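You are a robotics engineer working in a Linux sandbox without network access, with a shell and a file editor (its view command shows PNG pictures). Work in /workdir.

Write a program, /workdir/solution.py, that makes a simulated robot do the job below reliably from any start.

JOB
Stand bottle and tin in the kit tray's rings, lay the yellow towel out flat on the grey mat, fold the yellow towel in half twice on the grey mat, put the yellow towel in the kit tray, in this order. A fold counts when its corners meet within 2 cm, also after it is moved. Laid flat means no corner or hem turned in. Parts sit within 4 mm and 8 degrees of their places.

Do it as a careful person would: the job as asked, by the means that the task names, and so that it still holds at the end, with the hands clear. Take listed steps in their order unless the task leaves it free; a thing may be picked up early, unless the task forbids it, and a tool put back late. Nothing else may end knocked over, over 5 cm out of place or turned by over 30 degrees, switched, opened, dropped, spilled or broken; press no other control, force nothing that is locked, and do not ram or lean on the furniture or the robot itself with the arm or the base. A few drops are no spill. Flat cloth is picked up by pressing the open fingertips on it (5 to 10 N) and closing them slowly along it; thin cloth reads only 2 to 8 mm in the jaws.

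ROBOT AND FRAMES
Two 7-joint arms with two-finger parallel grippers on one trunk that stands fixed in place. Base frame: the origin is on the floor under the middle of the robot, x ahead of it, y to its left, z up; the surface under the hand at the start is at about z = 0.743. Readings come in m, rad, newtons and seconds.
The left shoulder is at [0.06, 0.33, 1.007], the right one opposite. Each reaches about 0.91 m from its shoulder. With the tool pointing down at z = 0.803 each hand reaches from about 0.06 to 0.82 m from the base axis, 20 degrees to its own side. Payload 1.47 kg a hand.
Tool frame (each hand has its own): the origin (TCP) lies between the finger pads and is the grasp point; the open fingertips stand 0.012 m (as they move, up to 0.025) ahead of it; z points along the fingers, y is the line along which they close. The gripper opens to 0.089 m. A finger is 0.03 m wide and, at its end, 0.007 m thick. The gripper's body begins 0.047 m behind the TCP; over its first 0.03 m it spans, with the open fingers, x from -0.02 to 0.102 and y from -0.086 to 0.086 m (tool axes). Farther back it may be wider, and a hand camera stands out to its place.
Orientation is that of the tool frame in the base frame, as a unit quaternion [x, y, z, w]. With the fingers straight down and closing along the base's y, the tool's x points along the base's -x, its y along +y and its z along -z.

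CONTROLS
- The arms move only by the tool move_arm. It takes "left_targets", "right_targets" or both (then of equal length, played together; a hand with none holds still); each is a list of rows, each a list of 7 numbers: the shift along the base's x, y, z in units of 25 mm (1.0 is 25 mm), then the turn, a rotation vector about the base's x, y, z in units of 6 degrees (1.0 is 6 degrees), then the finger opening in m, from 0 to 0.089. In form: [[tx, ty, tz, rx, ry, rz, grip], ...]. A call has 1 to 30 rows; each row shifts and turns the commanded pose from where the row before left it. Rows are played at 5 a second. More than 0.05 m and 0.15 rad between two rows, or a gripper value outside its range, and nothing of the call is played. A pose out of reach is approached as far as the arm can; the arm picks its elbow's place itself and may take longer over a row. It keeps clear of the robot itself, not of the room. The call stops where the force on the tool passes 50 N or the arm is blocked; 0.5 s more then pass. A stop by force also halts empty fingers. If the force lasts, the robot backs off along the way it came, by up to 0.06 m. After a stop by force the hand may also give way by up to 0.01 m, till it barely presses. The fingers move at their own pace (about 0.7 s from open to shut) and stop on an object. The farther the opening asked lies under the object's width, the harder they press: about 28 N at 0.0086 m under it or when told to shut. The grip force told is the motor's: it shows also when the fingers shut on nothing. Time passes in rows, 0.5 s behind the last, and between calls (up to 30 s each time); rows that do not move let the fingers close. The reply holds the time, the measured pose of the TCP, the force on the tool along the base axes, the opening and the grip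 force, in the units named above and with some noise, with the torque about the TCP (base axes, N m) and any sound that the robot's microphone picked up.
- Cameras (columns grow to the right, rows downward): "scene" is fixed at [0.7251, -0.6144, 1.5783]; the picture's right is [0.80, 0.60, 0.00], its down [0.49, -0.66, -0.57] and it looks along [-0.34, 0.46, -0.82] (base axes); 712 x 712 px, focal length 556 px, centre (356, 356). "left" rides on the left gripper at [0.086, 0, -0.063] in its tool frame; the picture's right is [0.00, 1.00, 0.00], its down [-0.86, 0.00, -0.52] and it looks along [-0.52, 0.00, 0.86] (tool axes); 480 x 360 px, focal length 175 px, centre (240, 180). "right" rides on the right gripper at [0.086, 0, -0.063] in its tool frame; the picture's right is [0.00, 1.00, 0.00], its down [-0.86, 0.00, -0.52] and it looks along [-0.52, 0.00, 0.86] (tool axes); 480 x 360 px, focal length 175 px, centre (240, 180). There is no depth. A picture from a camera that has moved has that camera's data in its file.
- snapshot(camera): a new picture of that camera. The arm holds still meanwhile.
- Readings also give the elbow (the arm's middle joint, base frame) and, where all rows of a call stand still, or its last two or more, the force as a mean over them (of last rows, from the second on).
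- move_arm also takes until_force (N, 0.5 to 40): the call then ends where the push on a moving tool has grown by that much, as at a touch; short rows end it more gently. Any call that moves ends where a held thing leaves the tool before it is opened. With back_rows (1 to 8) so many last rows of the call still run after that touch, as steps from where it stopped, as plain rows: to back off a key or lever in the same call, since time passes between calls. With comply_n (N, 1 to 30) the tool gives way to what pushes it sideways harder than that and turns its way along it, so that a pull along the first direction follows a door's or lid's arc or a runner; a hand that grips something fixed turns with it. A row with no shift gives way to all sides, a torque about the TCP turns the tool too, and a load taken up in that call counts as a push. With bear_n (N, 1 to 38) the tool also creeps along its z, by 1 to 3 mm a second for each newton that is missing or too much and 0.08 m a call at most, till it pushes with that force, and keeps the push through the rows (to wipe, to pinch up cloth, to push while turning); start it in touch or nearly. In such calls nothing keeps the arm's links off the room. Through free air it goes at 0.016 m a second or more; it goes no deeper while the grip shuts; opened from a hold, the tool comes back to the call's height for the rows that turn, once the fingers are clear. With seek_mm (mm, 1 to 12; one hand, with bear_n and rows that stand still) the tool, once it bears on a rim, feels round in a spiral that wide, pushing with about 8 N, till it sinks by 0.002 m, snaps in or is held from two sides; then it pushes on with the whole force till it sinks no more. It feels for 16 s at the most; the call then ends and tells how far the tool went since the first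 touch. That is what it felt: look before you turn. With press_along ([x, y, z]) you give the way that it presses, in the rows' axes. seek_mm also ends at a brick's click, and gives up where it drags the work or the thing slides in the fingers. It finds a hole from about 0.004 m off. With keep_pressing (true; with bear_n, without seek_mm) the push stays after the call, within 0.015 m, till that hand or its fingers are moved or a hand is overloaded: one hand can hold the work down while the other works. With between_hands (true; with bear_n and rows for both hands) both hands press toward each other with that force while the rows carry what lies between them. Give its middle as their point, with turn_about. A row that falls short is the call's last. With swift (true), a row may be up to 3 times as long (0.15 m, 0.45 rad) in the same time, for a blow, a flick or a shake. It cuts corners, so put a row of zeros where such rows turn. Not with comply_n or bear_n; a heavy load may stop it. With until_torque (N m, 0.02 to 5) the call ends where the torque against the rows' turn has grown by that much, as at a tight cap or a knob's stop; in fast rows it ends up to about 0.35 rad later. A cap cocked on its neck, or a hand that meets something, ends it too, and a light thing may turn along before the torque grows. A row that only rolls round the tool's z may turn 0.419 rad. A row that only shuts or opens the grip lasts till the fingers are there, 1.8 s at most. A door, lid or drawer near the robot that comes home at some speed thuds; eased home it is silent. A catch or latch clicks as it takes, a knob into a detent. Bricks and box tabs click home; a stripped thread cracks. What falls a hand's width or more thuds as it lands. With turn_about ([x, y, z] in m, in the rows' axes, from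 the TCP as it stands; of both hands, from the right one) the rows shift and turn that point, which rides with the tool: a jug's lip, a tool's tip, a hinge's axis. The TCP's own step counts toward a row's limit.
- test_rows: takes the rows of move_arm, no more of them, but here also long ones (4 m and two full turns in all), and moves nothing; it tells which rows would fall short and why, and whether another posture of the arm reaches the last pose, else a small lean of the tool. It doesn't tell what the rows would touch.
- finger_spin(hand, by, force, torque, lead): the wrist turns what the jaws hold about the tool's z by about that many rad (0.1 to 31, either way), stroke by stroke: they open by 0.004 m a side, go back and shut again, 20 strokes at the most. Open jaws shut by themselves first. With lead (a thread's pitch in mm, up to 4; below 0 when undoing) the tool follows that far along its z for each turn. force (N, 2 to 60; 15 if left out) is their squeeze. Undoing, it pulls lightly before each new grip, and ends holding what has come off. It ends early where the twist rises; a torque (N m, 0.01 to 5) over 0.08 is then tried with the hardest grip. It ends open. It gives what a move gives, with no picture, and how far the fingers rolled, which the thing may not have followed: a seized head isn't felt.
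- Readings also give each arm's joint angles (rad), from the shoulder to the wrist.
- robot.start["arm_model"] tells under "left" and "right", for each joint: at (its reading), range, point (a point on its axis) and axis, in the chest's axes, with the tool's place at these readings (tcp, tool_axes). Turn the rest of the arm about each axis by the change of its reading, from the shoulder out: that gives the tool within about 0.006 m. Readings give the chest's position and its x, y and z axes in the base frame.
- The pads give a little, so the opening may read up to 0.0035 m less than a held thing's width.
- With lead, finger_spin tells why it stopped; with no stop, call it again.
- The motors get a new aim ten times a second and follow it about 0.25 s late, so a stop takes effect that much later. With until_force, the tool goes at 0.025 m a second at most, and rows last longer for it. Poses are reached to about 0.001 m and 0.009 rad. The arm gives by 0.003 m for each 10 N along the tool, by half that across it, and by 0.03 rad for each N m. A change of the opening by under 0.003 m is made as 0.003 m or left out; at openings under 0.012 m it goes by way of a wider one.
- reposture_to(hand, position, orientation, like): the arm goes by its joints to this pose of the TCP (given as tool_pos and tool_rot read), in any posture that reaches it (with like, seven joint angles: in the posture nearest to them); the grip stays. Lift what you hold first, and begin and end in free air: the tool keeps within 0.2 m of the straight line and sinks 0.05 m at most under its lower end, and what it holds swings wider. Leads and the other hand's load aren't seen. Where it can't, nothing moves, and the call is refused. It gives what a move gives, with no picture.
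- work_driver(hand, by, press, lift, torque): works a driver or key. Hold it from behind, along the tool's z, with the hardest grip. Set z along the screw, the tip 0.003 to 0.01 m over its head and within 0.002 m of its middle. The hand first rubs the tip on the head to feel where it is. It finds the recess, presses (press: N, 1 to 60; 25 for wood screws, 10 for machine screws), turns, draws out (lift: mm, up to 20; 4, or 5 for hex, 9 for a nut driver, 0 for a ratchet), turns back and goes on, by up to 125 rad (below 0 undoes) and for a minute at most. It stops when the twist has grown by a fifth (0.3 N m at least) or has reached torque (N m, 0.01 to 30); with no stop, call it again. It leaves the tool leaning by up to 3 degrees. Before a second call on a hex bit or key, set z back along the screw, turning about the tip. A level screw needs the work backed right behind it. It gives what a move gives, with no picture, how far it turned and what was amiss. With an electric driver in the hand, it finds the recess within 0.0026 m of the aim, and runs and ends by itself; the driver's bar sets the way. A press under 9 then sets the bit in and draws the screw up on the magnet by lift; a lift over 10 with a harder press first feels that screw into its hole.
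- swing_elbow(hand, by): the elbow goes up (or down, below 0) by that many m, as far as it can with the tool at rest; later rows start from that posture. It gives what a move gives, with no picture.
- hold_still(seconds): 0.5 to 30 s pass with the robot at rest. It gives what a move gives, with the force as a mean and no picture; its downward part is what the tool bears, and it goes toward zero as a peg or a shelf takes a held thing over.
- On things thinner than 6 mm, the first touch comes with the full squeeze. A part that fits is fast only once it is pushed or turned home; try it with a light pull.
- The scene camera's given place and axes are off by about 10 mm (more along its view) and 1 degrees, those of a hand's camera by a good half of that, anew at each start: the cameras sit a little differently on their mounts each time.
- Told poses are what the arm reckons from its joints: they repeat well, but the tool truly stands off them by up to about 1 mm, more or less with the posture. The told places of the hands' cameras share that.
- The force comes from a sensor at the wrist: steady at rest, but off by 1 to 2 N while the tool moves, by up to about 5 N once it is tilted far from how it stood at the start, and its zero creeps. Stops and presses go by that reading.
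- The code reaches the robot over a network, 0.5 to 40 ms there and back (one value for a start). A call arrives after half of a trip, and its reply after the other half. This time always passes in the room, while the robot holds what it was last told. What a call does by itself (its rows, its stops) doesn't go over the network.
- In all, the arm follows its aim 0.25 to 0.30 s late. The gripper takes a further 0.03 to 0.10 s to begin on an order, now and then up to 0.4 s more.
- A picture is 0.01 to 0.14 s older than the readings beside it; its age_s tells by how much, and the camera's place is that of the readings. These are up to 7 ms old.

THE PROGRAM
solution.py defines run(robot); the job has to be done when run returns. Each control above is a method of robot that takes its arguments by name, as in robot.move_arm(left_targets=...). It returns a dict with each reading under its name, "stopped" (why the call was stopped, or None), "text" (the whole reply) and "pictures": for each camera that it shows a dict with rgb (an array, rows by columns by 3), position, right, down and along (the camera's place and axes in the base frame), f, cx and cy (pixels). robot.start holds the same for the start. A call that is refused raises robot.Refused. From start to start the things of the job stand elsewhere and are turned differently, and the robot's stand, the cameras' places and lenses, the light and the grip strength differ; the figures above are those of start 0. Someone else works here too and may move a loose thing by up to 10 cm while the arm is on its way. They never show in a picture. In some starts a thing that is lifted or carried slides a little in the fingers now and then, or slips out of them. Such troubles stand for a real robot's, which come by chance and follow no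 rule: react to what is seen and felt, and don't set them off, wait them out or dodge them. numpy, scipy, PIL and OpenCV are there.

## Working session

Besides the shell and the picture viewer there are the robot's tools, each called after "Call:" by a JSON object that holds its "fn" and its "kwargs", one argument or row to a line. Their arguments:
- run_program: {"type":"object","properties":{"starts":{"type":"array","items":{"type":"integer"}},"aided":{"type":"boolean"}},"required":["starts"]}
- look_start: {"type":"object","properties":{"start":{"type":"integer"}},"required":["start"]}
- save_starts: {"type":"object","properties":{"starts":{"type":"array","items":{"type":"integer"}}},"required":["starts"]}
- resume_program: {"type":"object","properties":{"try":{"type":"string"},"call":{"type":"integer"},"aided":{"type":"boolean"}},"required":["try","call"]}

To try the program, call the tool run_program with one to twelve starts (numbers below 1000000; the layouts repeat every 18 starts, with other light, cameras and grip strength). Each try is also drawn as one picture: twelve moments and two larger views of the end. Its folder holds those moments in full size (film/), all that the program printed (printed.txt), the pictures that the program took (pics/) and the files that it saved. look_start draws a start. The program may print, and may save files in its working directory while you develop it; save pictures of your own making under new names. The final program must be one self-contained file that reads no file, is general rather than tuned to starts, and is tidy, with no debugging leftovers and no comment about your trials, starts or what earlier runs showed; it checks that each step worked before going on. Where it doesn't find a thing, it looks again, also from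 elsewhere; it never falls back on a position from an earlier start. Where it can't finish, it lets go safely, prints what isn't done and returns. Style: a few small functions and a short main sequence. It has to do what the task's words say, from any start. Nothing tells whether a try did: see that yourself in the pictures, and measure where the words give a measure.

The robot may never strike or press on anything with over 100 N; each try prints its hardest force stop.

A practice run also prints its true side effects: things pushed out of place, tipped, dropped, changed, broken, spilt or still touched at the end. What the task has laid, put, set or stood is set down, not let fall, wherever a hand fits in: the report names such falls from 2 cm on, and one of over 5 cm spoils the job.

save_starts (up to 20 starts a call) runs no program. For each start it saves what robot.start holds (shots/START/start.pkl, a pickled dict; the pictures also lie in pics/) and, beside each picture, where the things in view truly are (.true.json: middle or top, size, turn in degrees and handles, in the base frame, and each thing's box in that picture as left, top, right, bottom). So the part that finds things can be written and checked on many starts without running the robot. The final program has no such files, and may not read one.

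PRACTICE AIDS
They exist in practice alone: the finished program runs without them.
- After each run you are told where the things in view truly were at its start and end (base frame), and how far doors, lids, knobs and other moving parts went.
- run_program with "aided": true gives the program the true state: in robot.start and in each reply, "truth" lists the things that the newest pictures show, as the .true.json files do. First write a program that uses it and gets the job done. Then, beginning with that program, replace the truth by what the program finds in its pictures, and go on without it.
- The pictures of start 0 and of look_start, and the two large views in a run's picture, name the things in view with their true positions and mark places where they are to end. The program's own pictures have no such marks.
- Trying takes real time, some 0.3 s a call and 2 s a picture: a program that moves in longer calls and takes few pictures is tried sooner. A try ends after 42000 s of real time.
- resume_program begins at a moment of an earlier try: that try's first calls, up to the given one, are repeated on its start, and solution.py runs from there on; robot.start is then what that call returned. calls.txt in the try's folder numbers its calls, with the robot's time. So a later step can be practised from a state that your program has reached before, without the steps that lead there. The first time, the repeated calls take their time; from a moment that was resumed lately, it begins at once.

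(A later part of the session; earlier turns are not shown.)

```bash
cd /workdir && cat src/c_things.py dev/dbg.py dev/m2.py dev/m1.py dev/ex.py dev/looks.py dev/env.py dev/zoom.py
```

```text
# ---------------------------------------------------------------- the table

class Table:
    """Where the mat and the tray are. Places on the mat are given ahead of and left of its middle."""

    def __init__(self, mat):
        self.middle, self.turn = mat[:2], mat[2]
        self.axes = heading([self.turn, self.turn + 90])
        self.tray, self.rings = None, {}

    def at(self, ahead, left):
        return self.middle + self.axes @ [ahead, left]

    def local(self, xy):
        return (np.asarray(xy) - self.middle) @ self.axes

    def floor(self, xy):
        return MAT_Z if np.abs(self.local(xy)).max() < MAT_SIZE / 2 else TABLE_Z


def survey(rig):
    """Finds the mat, and uses its edges to correct the poses of both hands' cameras."""
    for x, y in ((0.56, 0.25), (0.48, 0.2), (0.66, 0.2)):
        views = [rig.look_from(h, [x, y * SIDE[h], 1.17], -30) for h in HANDS]
        mat = find_mat(views)
        if mat is not None:
            break
    else:
        raise Trouble("the mat was not found")
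    for hand, other in (HANDS, HANDS[::-1]):
        rig.park(other)
        side = SIDE[hand]
        views.append(rig.look_from(hand, [mat[0] - 0.03, mat[1] + 0.04 * side, 1.10], -20))
        for yaw in (90, 180, 270):
            rig.go(hand, pose([mat[0], mat[1] + 0.05 * side, 0.92], yaw * side, 0))
            views.append(rig.look(hand))
    return Table(calibrate(views, mat))


def locate_tray(rig, table):
    """Finds the tray, and tells its rings apart by their width."""
    for ahead, left in ((-0.01, -0.3), (0.07, -0.3), (-0.07, -0.38), (0.0, -0.2)):
        view = rig.look_from("right", [*table.at(ahead, left), 1.13])
        found = find_tray(view)
        if found:
            table.tray, rings = found
            rings.sort(key=lambda ring: fit_round(view, TIN.ring, ring, darkness)[1]
                       - fit_round(view, BOTTLE.ring, ring, darkness)[1])
            table.rings = {BOTTLE: rings[0], TIN: rings[1]}
            log("tray", table.tray, rings, [[fit_round(view, t.ring, r, darkness)[1] for t in (BOTTLE, TIN)] for r in rings])
            return
    raise Trouble("the tray was not found")


# ---------------------------------------------------------------- bottle and tin

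def distance(hand, xy):
    return np.linalg.norm(np.asarray(xy) - SHOULDER[hand][:2])


def lean_for(hand, *places):
    """The pitch that the hand needs to reach all these places."""
    far = max(distance(hand, xy) for xy in places)
    return -np.interp(far, [0.68, 0.75, 0.80, 0.84, 0.87], [0, 15, 30, 45, 62])


def holding(hand, thing, xy, foot, pitch, grip=None):
    """The waypoint at which the hand holds the thing with its foot at that place and height."""
    yaw = 180 * SIDE[hand] + (bearing(xy - SHOULDER[hand][:2]) if pitch < -1 else 0)
    tcp = np.array([*xy, foot + thing.hold]) - turned(yaw, pitch).apply([0, 0, 0.012])
    return pose(tcp, yaw, pitch, 0, grip)


def search(rig, table, thing, hand, near=None):
    """Looks for a standing thing, first where it is expected, then all over the table."""
    side = SIDE[hand]
    eyes = [(0.68, 0.22 * side), (0.78, 0.2 * side), (0.66, 0.42 * side), (0.55, 0.0), (0.42, 0.3 * side)]
    for eye in ([] if near is None else [near]) + eyes:
        view = rig.look_from(hand, [*eye, 1.14], -30)
        place = find_thing(view, thing)
        if place is not None:
            return place, view
    return None, view


def pick(rig, table, hand, thing, place, goal):
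    """Takes the thing from about that place, leaning as far as is needed there and at the goal.
    Gives its true place, or None if it is not in the hand."""
    for _ in range(4):
        floor, pitch = table.floor(place), lean_for(hand, place, goal)
        above = holding(hand, thing, place, floor + 0.08, pitch, OPEN)
        rig.fly(hand, rig.eye_pose(hand, [*place, 1.0], above[3], pitch))
        seen = find_thing(rig.look(hand), thing, floor)
        log("pick", hand, thing.name, place, seen, pitch)
        if seen is None:
            return None
        shift, place = np.linalg.norm(seen - place), seen
        if shift > 0.015:
            continue
        rig.go(hand, holding(hand, thing, place, floor + 0.08, pitch))
        again = find_thing(rig.look(hand), thing, floor)
        log("  again", again, true_place(rig, thing))
        if again is not None and np.linalg.norm(again - place) < 0.006:
            rig.go(hand, holding(hand, thing, place, floor + 0.03, pitch), step=0.02)
            if rig.go(hand, holding(hand, thing, place, floor, pitch), until_force=8):
                rig.go(hand, pose(grip=thing.width + 0.008), pose(grip=thing.width - 0.007), pose())
                log("  gripped", rig.gap(hand), rig.now[hand + "_finger_force"], true_place(rig, thing))
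                if holds(rig, hand, thing):
                    return place, pitch
            rig.go(hand, pose(grip=OPEN))
        rig.rise(hand)
    return None


def holds(rig, hand, thing):
    return abs(rig.gap(hand) - thing.width) < 0.0045 and rig.now[hand + "_finger_force"] > 8


def set_down(rig, hand, thing, xy, floor, pitch):
    """Lowers the held thing till it bears; gives how far above the floor its foot then seems to be."""
    target = holding(hand, thing, xy, floor, pitch)
    rig.go(hand, target - [0, 0, 0.005, 0, 0, 0, 0], until_force=4, step=0.004)
    log("  set down", rig.pos(hand) - target[:3], rig.force(hand), true_place(rig, thing))
    return rig.pos(hand)[2] - target[2]


def let_go(rig, hand, thing):
    rig.go(hand, pose(grip=thing.width + 0.012), pose(), pose(rig.pos(hand) + [0, 0, 0.07]), step=0.02)
    rig.go(hand, pose([None, None, 0.96], grip=OPEN))


def detour(hand, start, goal, obstacles):
    """A place to pass on the way that keeps clear of the obstacles, and the clearance then left."""
    grid = Plan((start + goal) / 2, 0.6, 0.03).xy.reshape(-1, 2)
    vias = np.array([xy for xy in grid if distance(hand, xy) <= max(distance(hand, start), distance(hand, goal))])
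    shares = np.linspace(0.1, 1, 10)[:, None]
    ways = np.concatenate([end + shares * (vias[:, None] - end) for end in (start, goal)], 1)
    room = KDTree(obstacles).query(ways)[0].min(1)
    length = np.linalg.norm(vias - start, axis=1) + np.linalg.norm(vias - goal, axis=1)
    best = np.argmin(length + 20 * np.maximum(0.06 - room, 0))
    return vias[best], room[best]


def obstacles_in(view, thing):
    """Places taken up by the towel and by the other of the two things."""
    plan = Plan([0.6, 0.15], 0.9, 0.01)
    places = [plan.xy[has(yellowness, view.colours(plan.xy, 0.75))], [[9.0, 9.0]]]
    other = TIN if thing is BOTTLE else BOTTLE
    place = find_thing(view, other)
    if place is not None:
        margin = other.width / 2 + (0.06 if other is BOTTLE else 0)
        places += [place + margin * heading(np.arange(0, 360, 20)).T, [place]]
    return np.concatenate(places)


def bring(rig, table, thing, spot):
    """The left hand brings a thing to a spot on the mat, where the right hand reaches it."""
    place = None
    for _ in range(4):
        place, view = search(rig, table, thing, "left", place)
        if place is None:
            break
        if np.linalg.norm(place - spot) < 0.03:
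            return
        taken = pick(rig, table, "left", thing, place, spot)
        if taken:
            place, pitch = taken
            via, room = detour("left", place, spot, obstacles_in(view, thing))
            foot = MAT_Z + (0.018 if room > 0.035 else 0.044)
            log("  via", via, room)
            rig.go("left", *[holding("left", thing, xy, foot, pitch) for xy in (place, via, spot)], step=0.025)
            if holds(rig, "left", thing):
                set_down(rig, "left", thing, spot, MAT_Z, pitch)
                let_go(rig, "left", thing)
                return
            log("  LOST", true_place(rig, thing))
            place = rig.pos("left")[:2]
            let_go(rig, "left", thing)
    raise Trouble(f"the {thing.name} could not be brought to the mat")


def insert(rig, table, thing, place):
    """Carries the held thing over the tray, looks at its ring and lowers it in; True if it is seated."""
    ring, rim = table.rings[thing], TABLE_Z + thing.ring[1][1]
    foot = max(rim, WALL_Z) + 0.010
    beside = ring - turned(-180).apply(rig.camera["right"].mount)[:2]
    rig.go("right", *[holding("right", thing, xy, foot, 0) for xy in (place, beside)], step=0.025)
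    if not holds(rig, "right", thing):
        return False
    ring, share = fit_round(rig.look("right"), thing.ring, ring, darkness)
    log("ring", ring, share, true_place(rig, thing), rig.pos("right"))
    table.rings[thing] = ring
    rig.go("right", holding("right", thing, ring, foot, 0), step=0.02)
    if set_down(rig, "right", thing, ring, TRAY_Z, 0) > 0.005:
        rig.go("right", pose(), pose(), bear_n=8, seek_mm=6)
        log("  SEEK", rig.now["text"][-400:])
    return True


def seated(rig, table, thing):
    ring = table.rings[thing]
    rig.go("right", rig.eye_pose("right", [*ring, 1.0], -180, 0))
    place = find_thing(rig.look("right"), thing, TRAY_Z)
    log("seated?", place, ring, true_place(rig, thing))
    return place is not None and np.linalg.norm(place - ring) < 0.004


def stand_in_rings(rig, table):
    """The tall bottle is moved out of the way first and put in last, so that it is never in the hand's way."""
    spots = {BOTTLE: table.at(-0.08, -0.03), TIN: table.at(0.09, 0.03)}
    rig.park("right")
    for thing in (BOTTLE, TIN):
        bring(rig, table, thing, spots[thing])
    rig.park("left")
    locate_tray(rig, table)
    for thing in (TIN, BOTTLE):
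        place = spots[thing]
        for _ in range(4):
            taken = pick(rig, table, "right", thing, place, place)
            if taken:
                insert(rig, table, thing, taken[0])
                let_go(rig, "right", thing)
                if seated(rig, table, thing):
                    break
            place, _ = search(rig, table, thing, "right", place)
            if place is None:
                raise Trouble(f"the {thing.name} is lost")
        else:
            raise Trouble(f"the {thing.name} is not in its ring")




LOG = open("log.txt", "w")


def fmt(a):
    if isinstance(a, str): return a
    if isinstance(a, (list, tuple)): return "[" + " ".join(fmt(x) for x in a) + "]"
    if isinstance(a, np.ndarray): return fmt(a.tolist())
    if isinstance(a, (float, np.floating)): return f"{a:.4f}".rstrip("0").replace("0.", ".") if abs(a) < 1 else f"{a:.3f}".rstrip("0") if abs(a) < 2 else f"{a:.1f}"
    return str(a)


def log(*a):
    print(*[fmt(x) for x in a], file=LOG, flush=True)


def note(rig):
    s = rig.now
    for l in s["text"].split("\n"):
        if "out of reach" in l: log("   !!", s["time_s"], l[:10], l[l.find(": row"):][:130])
    if s["stopped"] and "as much as was asked" not in s["stopped"]: log("   !! stop", s["time_s"], s["stopped"][:150])


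def truth(rig, name):
    if "truth" not in rig.robot.start: return None
    for cam in ("scene", "right", "left"):
        for t in rig.robot.snapshot(camera=cam).get("truth", []):
            if name in t["name"]: return t


def true_place(rig, thing):
    ts = [t for t in rig.now.get("truth", []) if thing.name in t["name"]]
    t = truth(rig, thing.name)
    return t and ["true", t["centre"][:2], t["foot_top_z"][0], t["tilt"]]


def show(rig, tag="", hands=HANDS):
    s = rig.now
    log(tag, "t", s["time_s"], *[f"| {h[0]} {fmt(s[h+'_tool_pos'])} F{fmt(s[h+'_wrist_force'])} gap {s[h+'_finger_gap']} {s[h+'_finger_force']}" for h in hands])


def mark(rig, tag):
    t = truth(rig, "yellow towel")
    if not t: return log("@", tag, rig.now["time_s"])
    c = np.array(t["own_corners"])
    pairs = " ".join(f"{i}{j}:{int(1000 * np.linalg.norm(c[i] - c[j]))}" for i in range(4) for j in range(i) if np.linalg.norm(c[i] - c[j]) < 0.1)
    log("@", tag, rig.now["time_s"], c, t["lies_open"], t["top_z"], pairs)


def pick_options(robot, **choices):
    rng = np.random.default_rng(int(abs(robot.start["left_tool_pos"][0] * 1e4 + robot.start["right_tool_pos"][1] * 1e7)) + SALT)
    for k, v in choices.items():
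        o = v[rng.integers(len(v))]
        OPT.update(o if isinstance(o, dict) else {k: o})
    log("OPT", OPT)


OPT = {}
SALT = 0
def run(robot):
    rig = Rig(robot)
    pick_options(robot, a=[dict(inset=0.03, unpinch=True)], bite=[0.02])
    try:
        table = survey(rig)
        log("mat", table.middle, table.turn)
        rig.park("left"); locate_tray(rig, table)
        sheet = spread(rig, table, table.at(-0.05, 0.3))
        for step, near in ((fold_across, (-0.05, 0)), (fold_along, (-0.02, 0.02)), (drag_to_tray, (-0.047, -0.318))):
            log("=====", step.__name__)
            step(rig, table, sheet)
            sheet = Sheet(see_towel(rig, table, table.at(*near), MAT_Z + 0.004, 0.3)[1])
            mark(rig, "RESULT")
            log("sheet", sheet.corners, sheet.size, sheet.flaw)
    except Trouble as e:
        print("TROUBLE", e)


def run(robot):
    rig = Rig(robot)
    try:
        table = survey(rig)
        log("mat", table.middle, table.turn, truth(rig, "mat"), [rig.camera[h].error for h in HANDS])
        stand_in_rings(rig, table)
    except Trouble as e:
        print("TROUBLE", e)


def resume(robot, yaws=None):
    s = dict(robot.hold_still(seconds=0.5))
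    s["pictures"] = {h: robot.snapshot(camera=h)["pictures"][h] for h in HANDS}
    s["truth"] = []
    robot.start = s
    rig = Rig(robot)
    for h in HANDS:
        rig.yaw[h] = np.degrees(s[h + "_joint angles"][6]) * SIDE[h] + 180 * SIDE[h]
        rig.grip[h] = min(OPEN, rig.gap(h)) if rig.gap(h) > 0.012 else 0.0
    return rig


def corners(rig, tag=""):
    t = truth(rig, "yellow towel")
    c = np.array(t["own_corners"])
    pairs = {f"{i}{j}": int(1000 * np.linalg.norm(c[i] - c[j])) for i in range(4) for j in range(i) if np.linalg.norm(c[i] - c[j]) < 0.1}
    print(tag, fmt(c), t["lies_open"], t["top_z"], pairs)
    return c


def say(rig, tag="", hands=HANDS):
    s = rig.now
    print(tag, "t", s["time_s"], *[f"| {h[0]} {fmt(s[h+'_tool_pos'])} F{fmt(s[h+'_wrist_force'])} gap {s[h+'_finger_gap']} {s[h+'_finger_force']}" for h in hands])


def tip_pose(xy, z, yaw, pitch=0.0, grip=None, roll=0.0):
    return pose(np.array([*xy, z]) - turned(yaw, pitch, roll).apply([0, 0, TIP]), yaw, pitch, roll, grip)


def still(rig, grips, **options):
    rig.now = rig.robot.move_arm(**{h + "_targets": [[0] * 6 + [float(g)] for g in gs] for h, gs in grips.items()}, **options)
    for h, gs in grips.items():
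        rig.grip[h] = gs[-1]


def up(dx=0, dy=0, dz=0):
    return np.array([dx, dy, dz, 0, 0, 0, 0.0])


def known0(rig):
    rig.camera["left"].error = np.array([.0019, .0042, .0016, .0007, .0027, .0004])
    rig.camera["right"].error = np.array([.0064, .0008, .0125, .0071, -.0017, .009])
"""plan views of the overview pictures of runs: looks.py run starts [cols] [px] [size]"""
import sys
exec(open('/workdir/dev/env.py').read())
run=sys.argv[1]; starts=sys.argv[2].split(','); cols=int(sys.argv[3]); px=int(sys.argv[4]); size=float(sys.argv[5]) if len(sys.argv)>5 else 0.4
ims=[]
for s in starts:
    d=f'/workdir/runs/{run}_start{s}'
    fs=sorted(glob.glob(d+'/pics/*_left.png')+glob.glob(d+'/pics/*_right.png'),key=os.path.getmtime)
    fs=sorted(fs,key=lambda f:int(os.path.basename(f).split('_')[0]))
    row=[]
    for f in fs[11:]:
        p=load(f)
        if abs(p['along'][2]+0.963)>0.012: continue
        class C: error=np.zeros(6); tint=np.ones(3,np.float32); clear=np.ones(p['rgb'].shape[:2],np.uint8)
        v=View(p,C); P=Plan(p['position'][:2]+[0.02,0],size,size/px)
        im=np.nan_to_num(v.colours(P.xy,0.745)).clip(0,255).astype(np.uint8)[::-1,::-1].copy()
        cv2.putText(im,f"{s}:{os.path.basename(f)[:-4]}",(2,12),0,0.45,(255,0,255),1); row.append(im)
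    ims+=row[-cols:]+[np.zeros((px,px,3),np.uint8)]*(max(0,cols-len(row)) if len(sys.argv)<7 else 0)
sheet(ims,cols if len(sys.argv)<7 else int(sys.argv[6]))
import sys,glob,pickle,os; sys.path.insert(0,'/workdir/dev')
from data import *
exec("".join(open(f).read() for f in sorted(glob.glob('/workdir/src/[a-y]_*.py'))))
def cams(i):
    s=pickle.load(open(f'/workdir/shots/{i}/start.pkl','rb'))
    return {h:Camera({**s['pictures'][h],'position':np.array(s['pictures'][h]['position'])},np.array(s[h+'_tool_pos']),Rotation.from_quat(s[h+'_tool_rot'])) for h in HANDS}
def views(i,cal=True):
    C=cams(i); S=survey_pics(i); V={h:[View(p,C[h]) for p in S[h]] for h in HANDS}
    m=find_mat([V[h][1] for h in HANDS])
    if cal: m=calibrate([v for h in HANDS for v in V[h][1:5]],m)
    return V,m
import sys,glob,os
from PIL import Image, ImageDraw
# zoom.py cols width x0 y0 x1 y1 [n_last] : crops hand pictures of last run
d=sorted(glob.glob('/workdir/runs/*'))[-1]
cols,w=int(sys.argv[1]),int(sys.argv[2]); box=tuple(map(int,sys.argv[3:7]))
fs=[f for f in sorted(glob.glob(d+'/pics/*.png')) if 'scene' not in f and '/000' not in f]
if len(sys.argv)>7: fs=fs[-int(sys.argv[7]):]
h=w*(box[3]-box[1])//(box[2]-box[0])
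S=Image.new("RGB",(cols*w,h*((len(fs)+cols-1)//cols)))
for i,f in enumerate(fs):
    S.paste(Image.open(f).crop(box).resize((w,h),Image.BICUBIC),((i%cols)*w,(i//cols)*h))
    ImageDraw.Draw(S).text(((i%cols)*w+3,(i//cols)*h+3),os.path.basename(f),fill=(255,0,255))
S.save('/tmp/a.png'); print(d, open(d+'/calls.txt').read().strip().split('\n')[-1])
```

```bash
cd /workdir && for s in 0 2 3 7; do echo == $s; cat runs/055_start$s/log.txt | cut -c1-260; done; rm -f /tmp/a.png; python3 dev/looks.py 055 0,2,3,7 5 300 0.42
```

```text
== 0
OPT {'inset': 0.03, 'unpinch': True, 'bite': 0.02}
mat [.3956 -.0949] .0438
tray [.3494 -.4129 .] [[.495 -.4563] [.4939 -.3594]] [[.7667 .4167] [.2833 .6667]]
@ seen 53.0 [[.215 .309 .759] [.288 .253 .741] [.276 .049 .744] [.428 .167 .741]] .32 .809 10:93
flat? [.1425 .2002] .0252 [-.07 .2866] 5.6
corners [[.4242 .1673] [.2784 .0504]] 1.
pinch [[left .008 [.3943 .1815 .767]]]
again [.0056 -.0005] .7131
pinch [[right .0032 [.2853 .0858 .769]]]
@ pinched 80.9 [[.273 .352 .75] [.288 .252 .741] [.28 .066 .743] [.473 .23 .763]] .41 .795 
taut .2622 1.45
@ hanging 91.4 [[.311 .054 .797] [.306 -.209 .796] [.318 -.238 1.025] [.327 .049 1.024]] .08 1.054 
@ laid 97.3 [[.236 .059 .744] [.229 -.217 .752] [.461 -.236 .744] [.467 .048 .744]] .77 .767 
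@ seen 114.6 [[.237 .06 .744] [.229 -.217 .752] [.48 -.235 .744] [.532 .053 .744]] .9 .764 
flat? [.2817 .2855] .0148 [-.0268 .009] -1.745
corners [[.5305 .0508] [.4932 -.2379]] 1.
pinch [[left .0077 [.4971 .0373 .7702]]]
again [-.0015 .0022] 1.574
pinch [[right . [.4607 -.2131 .7683]]]
pinch [[right . [.4615 -.2115 .7683]]]
   !! stop 149.7 stopped in row 2 (right hand): the held thing left the tool; the commanded pose is now the measured one
@ pinched 149.7 [[.264 .081 .744] [.243 -.211 .752] [.477 -.232 .744] [.506 .054 .758]] .85 .784 
@ seen 158.6 [[.264 .081 .744] [.243 -.211 .752] [.477 -.232 .744] [.518 .055 .747]] .87 .768 
flat? [.2676 .291] .0064 [-.0155 .015] -4.2
corners [[.2648 .079] [.2416 -.2125]] -1.
pinch [[left .0024 [.2958 .0575 .7695]]]
again [.0014 .0013] 1.6
pinch [[right .0032 [.2757 -.2011 .7695]]]
@ pinched 185.3 [[.294 .075 .756] [.259 -.212 .744] [.477 -.231 .744] [.52 .057 .745]] .8 .784 
taut .2666 1.4
@ hanging 189.6 [[.311 .054 1.023] [.307 -.243 1.026] [.309 -.244 .789] [.298 .053 .79]] .07 1.051 
@ laid 196.8 [[.328 .053 .746] [.33 -.241 .747] [.566 -.245 .744] [.566 .053 .744]] .84 .761 
== 2
OPT {'inset': 0.03, 'unpinch': True, 'bite': 0.02}
mat [.5444 .0051] .0083
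tray [.4983 -.3131 .] [[.6443 -.3565] [.6436 -.2596]] [[.6333 .45] [.2833 .6833]]
@ seen 51.3 [[.361 .393 .741] [.436 .34 .741] [.409 .173 .764] [.578 .328 .745]] .35 .795 10:91
flat? [.1571 .2033] .0407 [-.0728 .2877] 9.9
corners [[.5752 .3267] [.4073 .1666]] 1.
pinch [[left .0023 [.5423 .3352 .7668]]]
again [.016 .0026] 1.175
pinch [[right .0027 [.4284 .2076 .7665]]]
@ pinched 80.1 [[.369 .387 .762] [.436 .34 .741] [.418 .19 .741] [.595 .371 .743]] .37 .796 10:84
taut .2662 2.4
@ hanging 92.3 [[.443 .16 .803] [.468 -.115 .793] [.466 -.139 1.024] [.473 .159 1.01]] .07 1.052 
@ laid 98.2 [[.389 .169 .744] [.377 -.12 .749] [.611 -.137 .746] [.626 .156 .744]] .8 .76 
@ seen 116.2 [[.39 .168 .744] [.384 -.123 .748] [.678 -.137 .744] [.686 .148 .744]] .96 .763 
flat? [.2846 .2924] .0189 [-.021 .008] -2.6
corners [[.684 .1461] [.6754 -.1362]] 1.
pinch [[left .008 [.6514 .1364 .7699]]]
again [.0002 .0049] 2.2
pinch [[right .0097 [.6448 -.1236 .7698]]]
@ pinched 145.9 [[.415 .175 .744] [.405 -.12 .748] [.665 -.135 .743] [.653 .158 .758]] .85 .785 
taut .2736 2.2
@ hanging 152.2 [[.445 .141 .8] [.455 -.132 .809] [.471 -.138 1.027] [.471 .159 1.027]] .07 1.055 
@ laid 158.3 [[.388 .159 .744] [.389 -.133 .748] [.611 -.139 .745] [.608 .158 .744]] .78 .767 
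@ seen 176.8 [[.388 .159 .744] [.389 -.133 .749] [.679 -.134 .744] [.622 .156 .744]] .89 .773 
flat? [.2669 .2953] .0106 [-.0288 .0047] -.0996
corners [[.3891 .157] [.3875 -.1328]] -1.
pinch [[left .0036 [.4215 .14 .7694]]]
again [.0011 .0026] 1.708
pinch [[right .0048 [.4211 -.1191 .7694]]]
@ pinched 210.1 [[.419 .157 .756] [.405 -.131 .744] [.67 -.134 .744] [.623 .159 .744]] .82 .785 
taut .2717 2.8
@ hanging 215.1 [[.462 .156 1.023] [.457 -.143 1.027] [.446 -.145 .788] [.453 .15 .787]] .06 1.054 
@ laid 222.2 [[.477 .156 .745] [.478 -.142 .745] [.717 -.144 .744] [.717 .153 .744]] .84 .761 
== 3
OPT {'inset': 0.03, 'unpinch': True, 'bite': 0.02}
mat [.5951 -.1438] .1307
tray [.5491 -.4619 .] [[.6954 -.5056] [.6946 -.4077]] [[.65 .4667] [.3833 .75]]
@ seen 54.3 [[.512 .303 .741] [.544 .19 .741] [.454 .096 .741] [.655 .164 .741]] .31 .801 
flat? [.1383 .1951] .0338 [-.0325 .3036] -15.7
corners [[.6512 .1646] [.4575 .0974]] 1.
pinch [[left .0025 [.6184 .1729 .7662]]]
pinch [[right . [.495 .1104 .7653]]]
pinch [[right . [.4944 .1083 .7642]]]
@ pinched 87.8 [[.544 .311 .773] [.493 .214 .741] [.506 .049 .741] [.713 .199 .743]] .44 .795 
@ seen 102.2 [[.539 .313 .766] [.493 .214 .741] [.501 .051 .741] [.749 .179 .741]] .5 .791 
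flat? [.2152 .204] .0581 [.0095 .3319] 38.9
corners [[.7444 .1809] [.5037 .0554]] 1.
refused right [.48 .07 .9 -152.5 -. . .09] it found no way there; nothing moved
   !! 106.0 right hand : row 15 (row 15: the arm would meet the other arm; short by 0.036 m and 0.035 rad)
pinch [[left .0105 [.7163 .1971 .7669]]]
again [.0016 -.0024] 1.122
pinch [[right .0045 [.5238 .0883 .7664]]]
@ pinched 130.7 [[.55 .32 .765] [.49 .212 .741] [.506 .064 .741] [.729 .198 .741]] .48 .787 
taut .274 3.6
@ hanging 143.4 [[.496 .011 .817] [.525 -.265 .814] [.527 -.293 1.011] [.521 .001 1.01]] .07 1.056 
@ laid 149.4 [[.449 .011 .744] [.447 -.279 .744] [.678 -.29 .744] [.672 -.003 .745]] .76 .769 
@ seen 169.2 [[.449 .011 .744] [.447 -.279 .744] [.683 -.288 .744] [.684 . .745]] .78 .757 
flat? [.2307 .2965] .008 [-.0338 .0068] -1.156
corners [[.4507 .0106] [.4502 -.2786]] -1.
pinch [[left .0025 [.4851 -.0045 .7695]]]
again [-.0007 .0008] 2.4
pinch [[right .0045 [.4833 -.2666 .7695]]]
@ pinched 196.4 [[.479 .012 .754] [.457 -.279 .744] [.665 -.291 .744] [.684 . .744]] .73 .781 
taut .2762 2.5
@ hanging 201.5 [[.511 .007 1.024] [.516 -.29 1.011] [.513 -.305 .802] [.513 -.012 .787]] .06 1.051 
@ laid 208.7 [[.529 .006 .745] [.536 -.289 .743] [.75 -.307 .744] [.766 -.012 .745]] .8 .766 
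== 7
OPT {'inset': 0.03, 'unpinch': True, 'bite': 0.02}
mat [.4948 .0041] .0758
tray [.4489 -.3143 .] [[.5952 -.3583] [.5942 -.2611]] [[.6667 .4167] [.2833 .65]]
@ seen 54.3 [[.367 .412 .746] [.408 .316 .741] [.297 .175 .746] [.462 .195 .741]] .28 .809 
flat? [.1213 .1948] .0344 [-.0925 .2573] -11.8
corners [[.4591 .197] [.299 .1751]] 1.
pinch [[left .004 [.4476 .2288 .7665]]]
again [.0064 .0001] .736
pinch [[right .0024 [.3299 .2053 .7661]]]
@ pinched 83.9 [[.432 .45 .741] [.408 .314 .741] [.31 .197 .741] [.564 .239 .756]] .47 .792 
taut .2511 1.001
@ hanging 94.3 [[.396 .155 .79] [.414 -.122 .789] [.421 -.137 1.023] [.419 .154 1.025]] .08 1.054 
@ laid 101.2 [[.322 .155 .744] [.326 -.135 .746] [.562 -.135 .746] [.561 .15 .744]] .82 .763 
@ seen 118.9 [[.332 .161 .744] [.329 -.133 .746] [.573 -.136 .744] [.63 .152 .744]] .94 .761 
flat? [.2805 .2963] .0169 [-.029 .0027] -1.076
corners [[.6274 .149] [.5928 -.1445]] 1.
pinch [[left .0052 [.5963 .1363 .7695]]]
again [-.0018 .0013] .7901
pinch [[right . [.5594 -.1263 .7687]]]
pinch [[right .0076 [.5592 -.1267 .7701]]]
@ pinched 162.8 [[.348 .161 .744] [.35 -.132 .746] [.557 -.133 .743] [.597 .154 .755]] .83 .783 
taut .2847 2.7
@ hanging 170.4 [[.394 .122 .796] [.414 -.16 .831] [.437 -.133 1.012] [.419 .163 1.025]] .12 1.053 
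@ laid 176.4 [[.329 .121 .744] [.374 -.166 .746] [.592 -.132 .744] [.56 .161 .744]] .76 .771 
@ seen 195.3 [[.344 .076 .744] [.447 -.197 .744] [.644 -.13 .744] [.579 .153 .744]] .82 .759 
flat? [.2373 .2965] .0191 [.0113 -.0296] 18.3
corners [[.3464 .074] [.4486 -.1966]] -1.
pinch [[right .0056 [.4757 -.1754 .7693]]]
again [-.0016 -.0031] .686
pinch [[left .0064 [.3818 .0671 .7694]]]
@ pinched 229.4 [[.359 .074 .744] [.453 -.179 .765] [.644 -.13 .744] [.579 .153 .744]] .77 .782 
taut .2783 1.651
@ hanging 235.6 [[.41 .156 1.023] [.395 -.126 1.028] [.411 -.142 .791] [.419 .152 .786]] .06 1.052 
@ laid 243.6 [[.427 .153 .745] [.421 -.126 .747] [.664 -.141 .744] [.667 .153 .745]] .83 .76 
```

View /tmp/a.png

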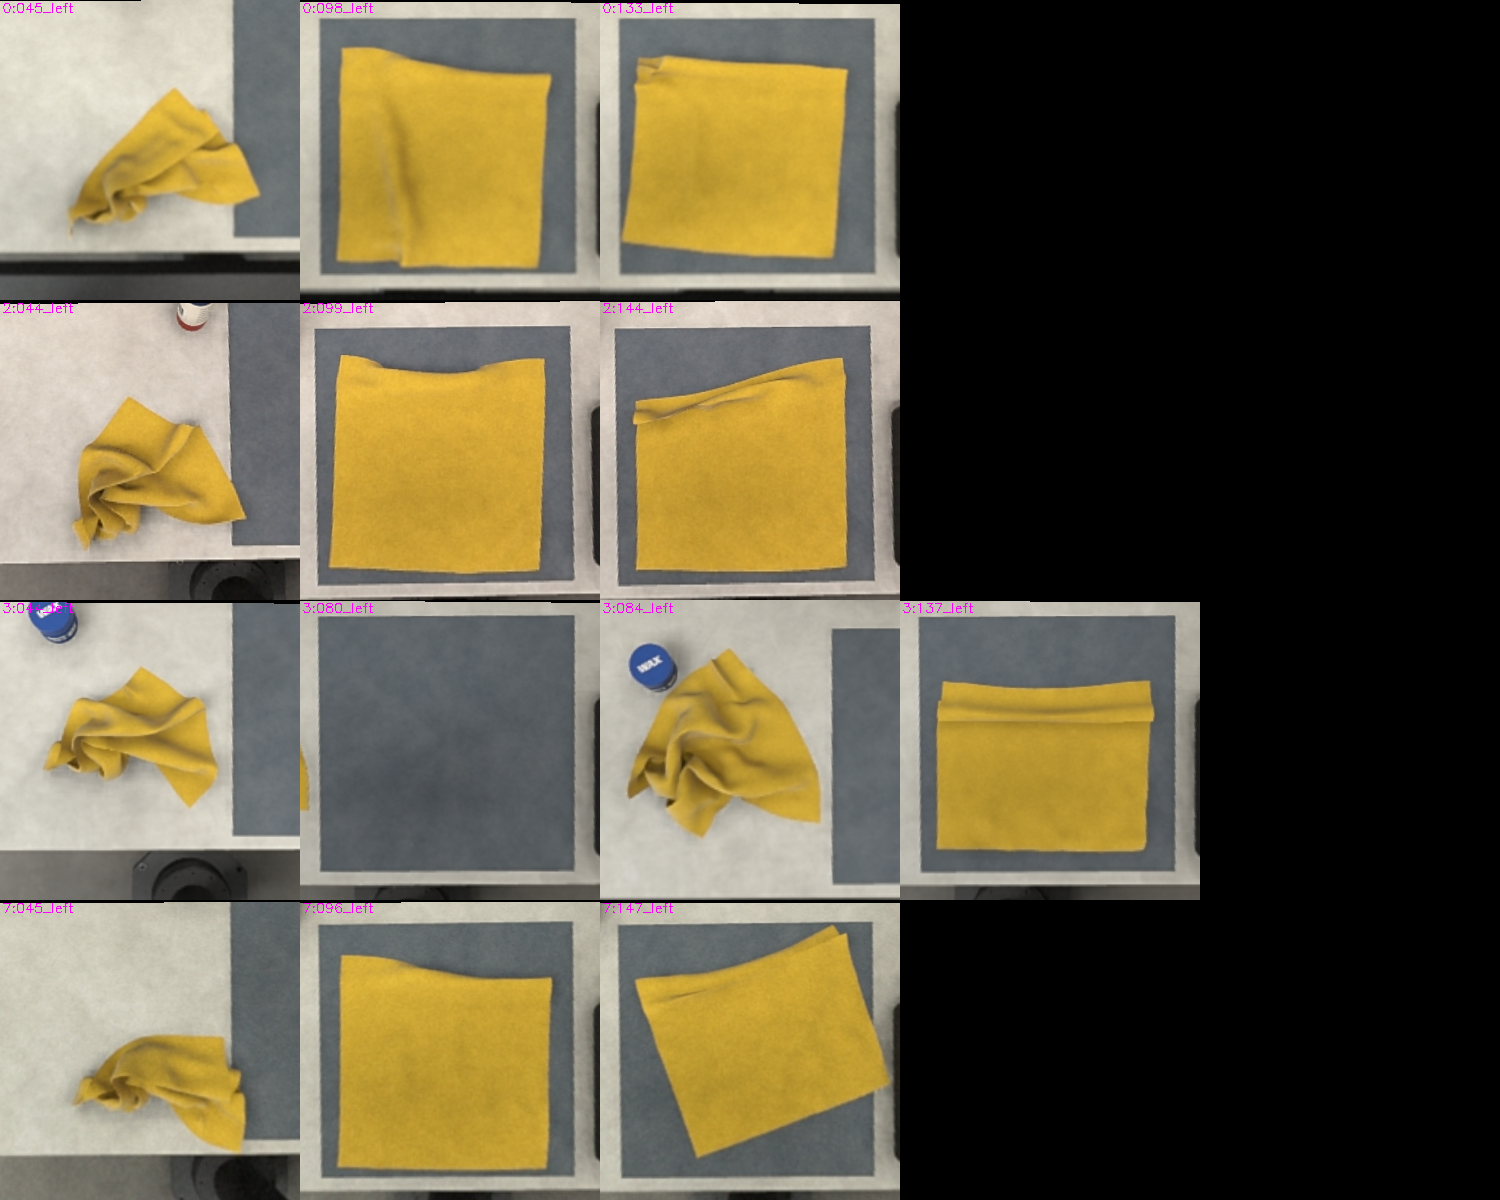

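```bash
cd /workdir && ls runs/055_start0 runs/055_start0/film; cat dev/sheet.py dev/data.py; python3 - <<'E'
from PIL import Image
import glob
ims=[]
for s in (0,2,3,7):
    f=sorted(glob.glob(f'/workdir/runs/055_start{s}/film/*.png'))
    print(f[-3:], Image.open(f[-1]).size)
E
```

```text
runs/055_start0:
calls.txt
film
film.png
log.txt
pics
printed.txt
solution.py

runs/055_start0/film:
00_0s.png
01_22s.png
02_43s.png
03_58s.png
04_81s.png
05_91s.png
06_97s.png
07_115s.png
08_137s.png
09_159s.png
10_185s.png
11_206s.png
import sys
from PIL import Image, ImageDraw
# usage: sheet.py out cols width files...
out, cols, w = sys.argv[1], int(sys.argv[2]), int(sys.argv[3])
fs = sys.argv[4:]
ims = [Image.open(f).convert("RGB") for f in fs]
ims = [im.resize((w, int(im.height * w / im.width)), Image.LANCZOS) for im in ims]
rows = [ims[i:i + cols] for i in range(0, len(ims), cols)]
H = sum(max(i.height for i in r) for r in rows)
S = Image.new("RGB", (cols * w, H))
y = 0; k = 0
for r in rows:
    for j, im in enumerate(r):
        S.paste(im, (j * w, y)); ImageDraw.Draw(S).text((j * w + 3, y + 3), fs[k].split("/")[-1], fill=(255, 0, 255)); k += 1
    y += max(i.height for i in r)
S.save(out)
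import json,glob,os,numpy as np
from PIL import Image
def load(f):
    p=json.load(open(f[:-4]+'.json')); p['rgb']=np.array(Image.open(f).convert('RGB')); p['file']=f
    for k in ('position','right','down','along'): p[k]=np.array(p[k])
    return p
def pics(d,hand): return [load(f) for f in sorted(glob.glob(f'{d}/pics/*_{hand}.png'))]
def survey_pics(i):
    d=f'/workdir/runs/025_start{i}' if os.path.exists(f'/workdir/runs/025_start{i}') else f'/workdir/runs/024_start{i}'
    return {h:pics(d,h) for h in ('left','right')}
def true(i):
    T={}
    for f in glob.glob(f'/workdir/shots/{i}/pics/*.true.json'):
        for t in json.load(open(f))['things']: T[t['name']+('T' if 'top' in t else '')]=t
    return T
def sheet(ims,cols,out='/tmp/a.png'):
    h=max(i.shape[0] for i in ims); w=max(i.shape[1] for i in ims)
    S=np.zeros((h*((len(ims)+cols-1)//cols),w*cols,3),np.uint8)
    for k,i in enumerate(ims):
        if i.ndim==2: i=np.dstack([i]*3)
        S[(k//cols)*h:(k//cols)*h+i.shape[0],(k%cols)*w:(k%cols)*w+i.shape[1]]=i
    Image.fromarray(S).save(out)
['/workdir/runs/055_start0/film/09_159s.png', '/workdir/runs/055_start0/film/10_185s.png', '/workdir/runs/055_start0/film/11_206s.png'] (640, 400)
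['/workdir/runs/055_start2/film/09_177s.png', '/workdir/runs/055_start2/film/10_210s.png', '/workdir/runs/055_start2/film/11_232s.png'] (640, 400)
['/workdir/runs/055_start3/film/09_179s.png', '/workdir/runs/055_start3/film/10_202s.png', '/workdir/runs/055_start3/film/11_220s.png'] (640, 400)
['/workdir/runs/055_start7/film/09_196s.png', '/workdir/runs/055_start7/film/10_229s.png', '/workdir/runs/055_start7/film/11_255s.png'] (640, 400)
```

```bash
cd /workdir && python3 - <<'E'
from PIL import Image
ims=[Image.open(f'/workdir/runs/055_start{s}/film.png') for s in (0,2,3,7)]
print(ims[0].size)
w,h=ims[0].size
S=Image.new('RGB',(w, 4*(h//2)))
for i,im in enumerate(ims): S.paste(im.crop((0,h-h//2,w,h)),(0,i*(h//2)))
S=S.resize((w*2//3,S.height*2//3))
S.save('/tmp/a.png')
E
```

```text
(1280, 1000)
```

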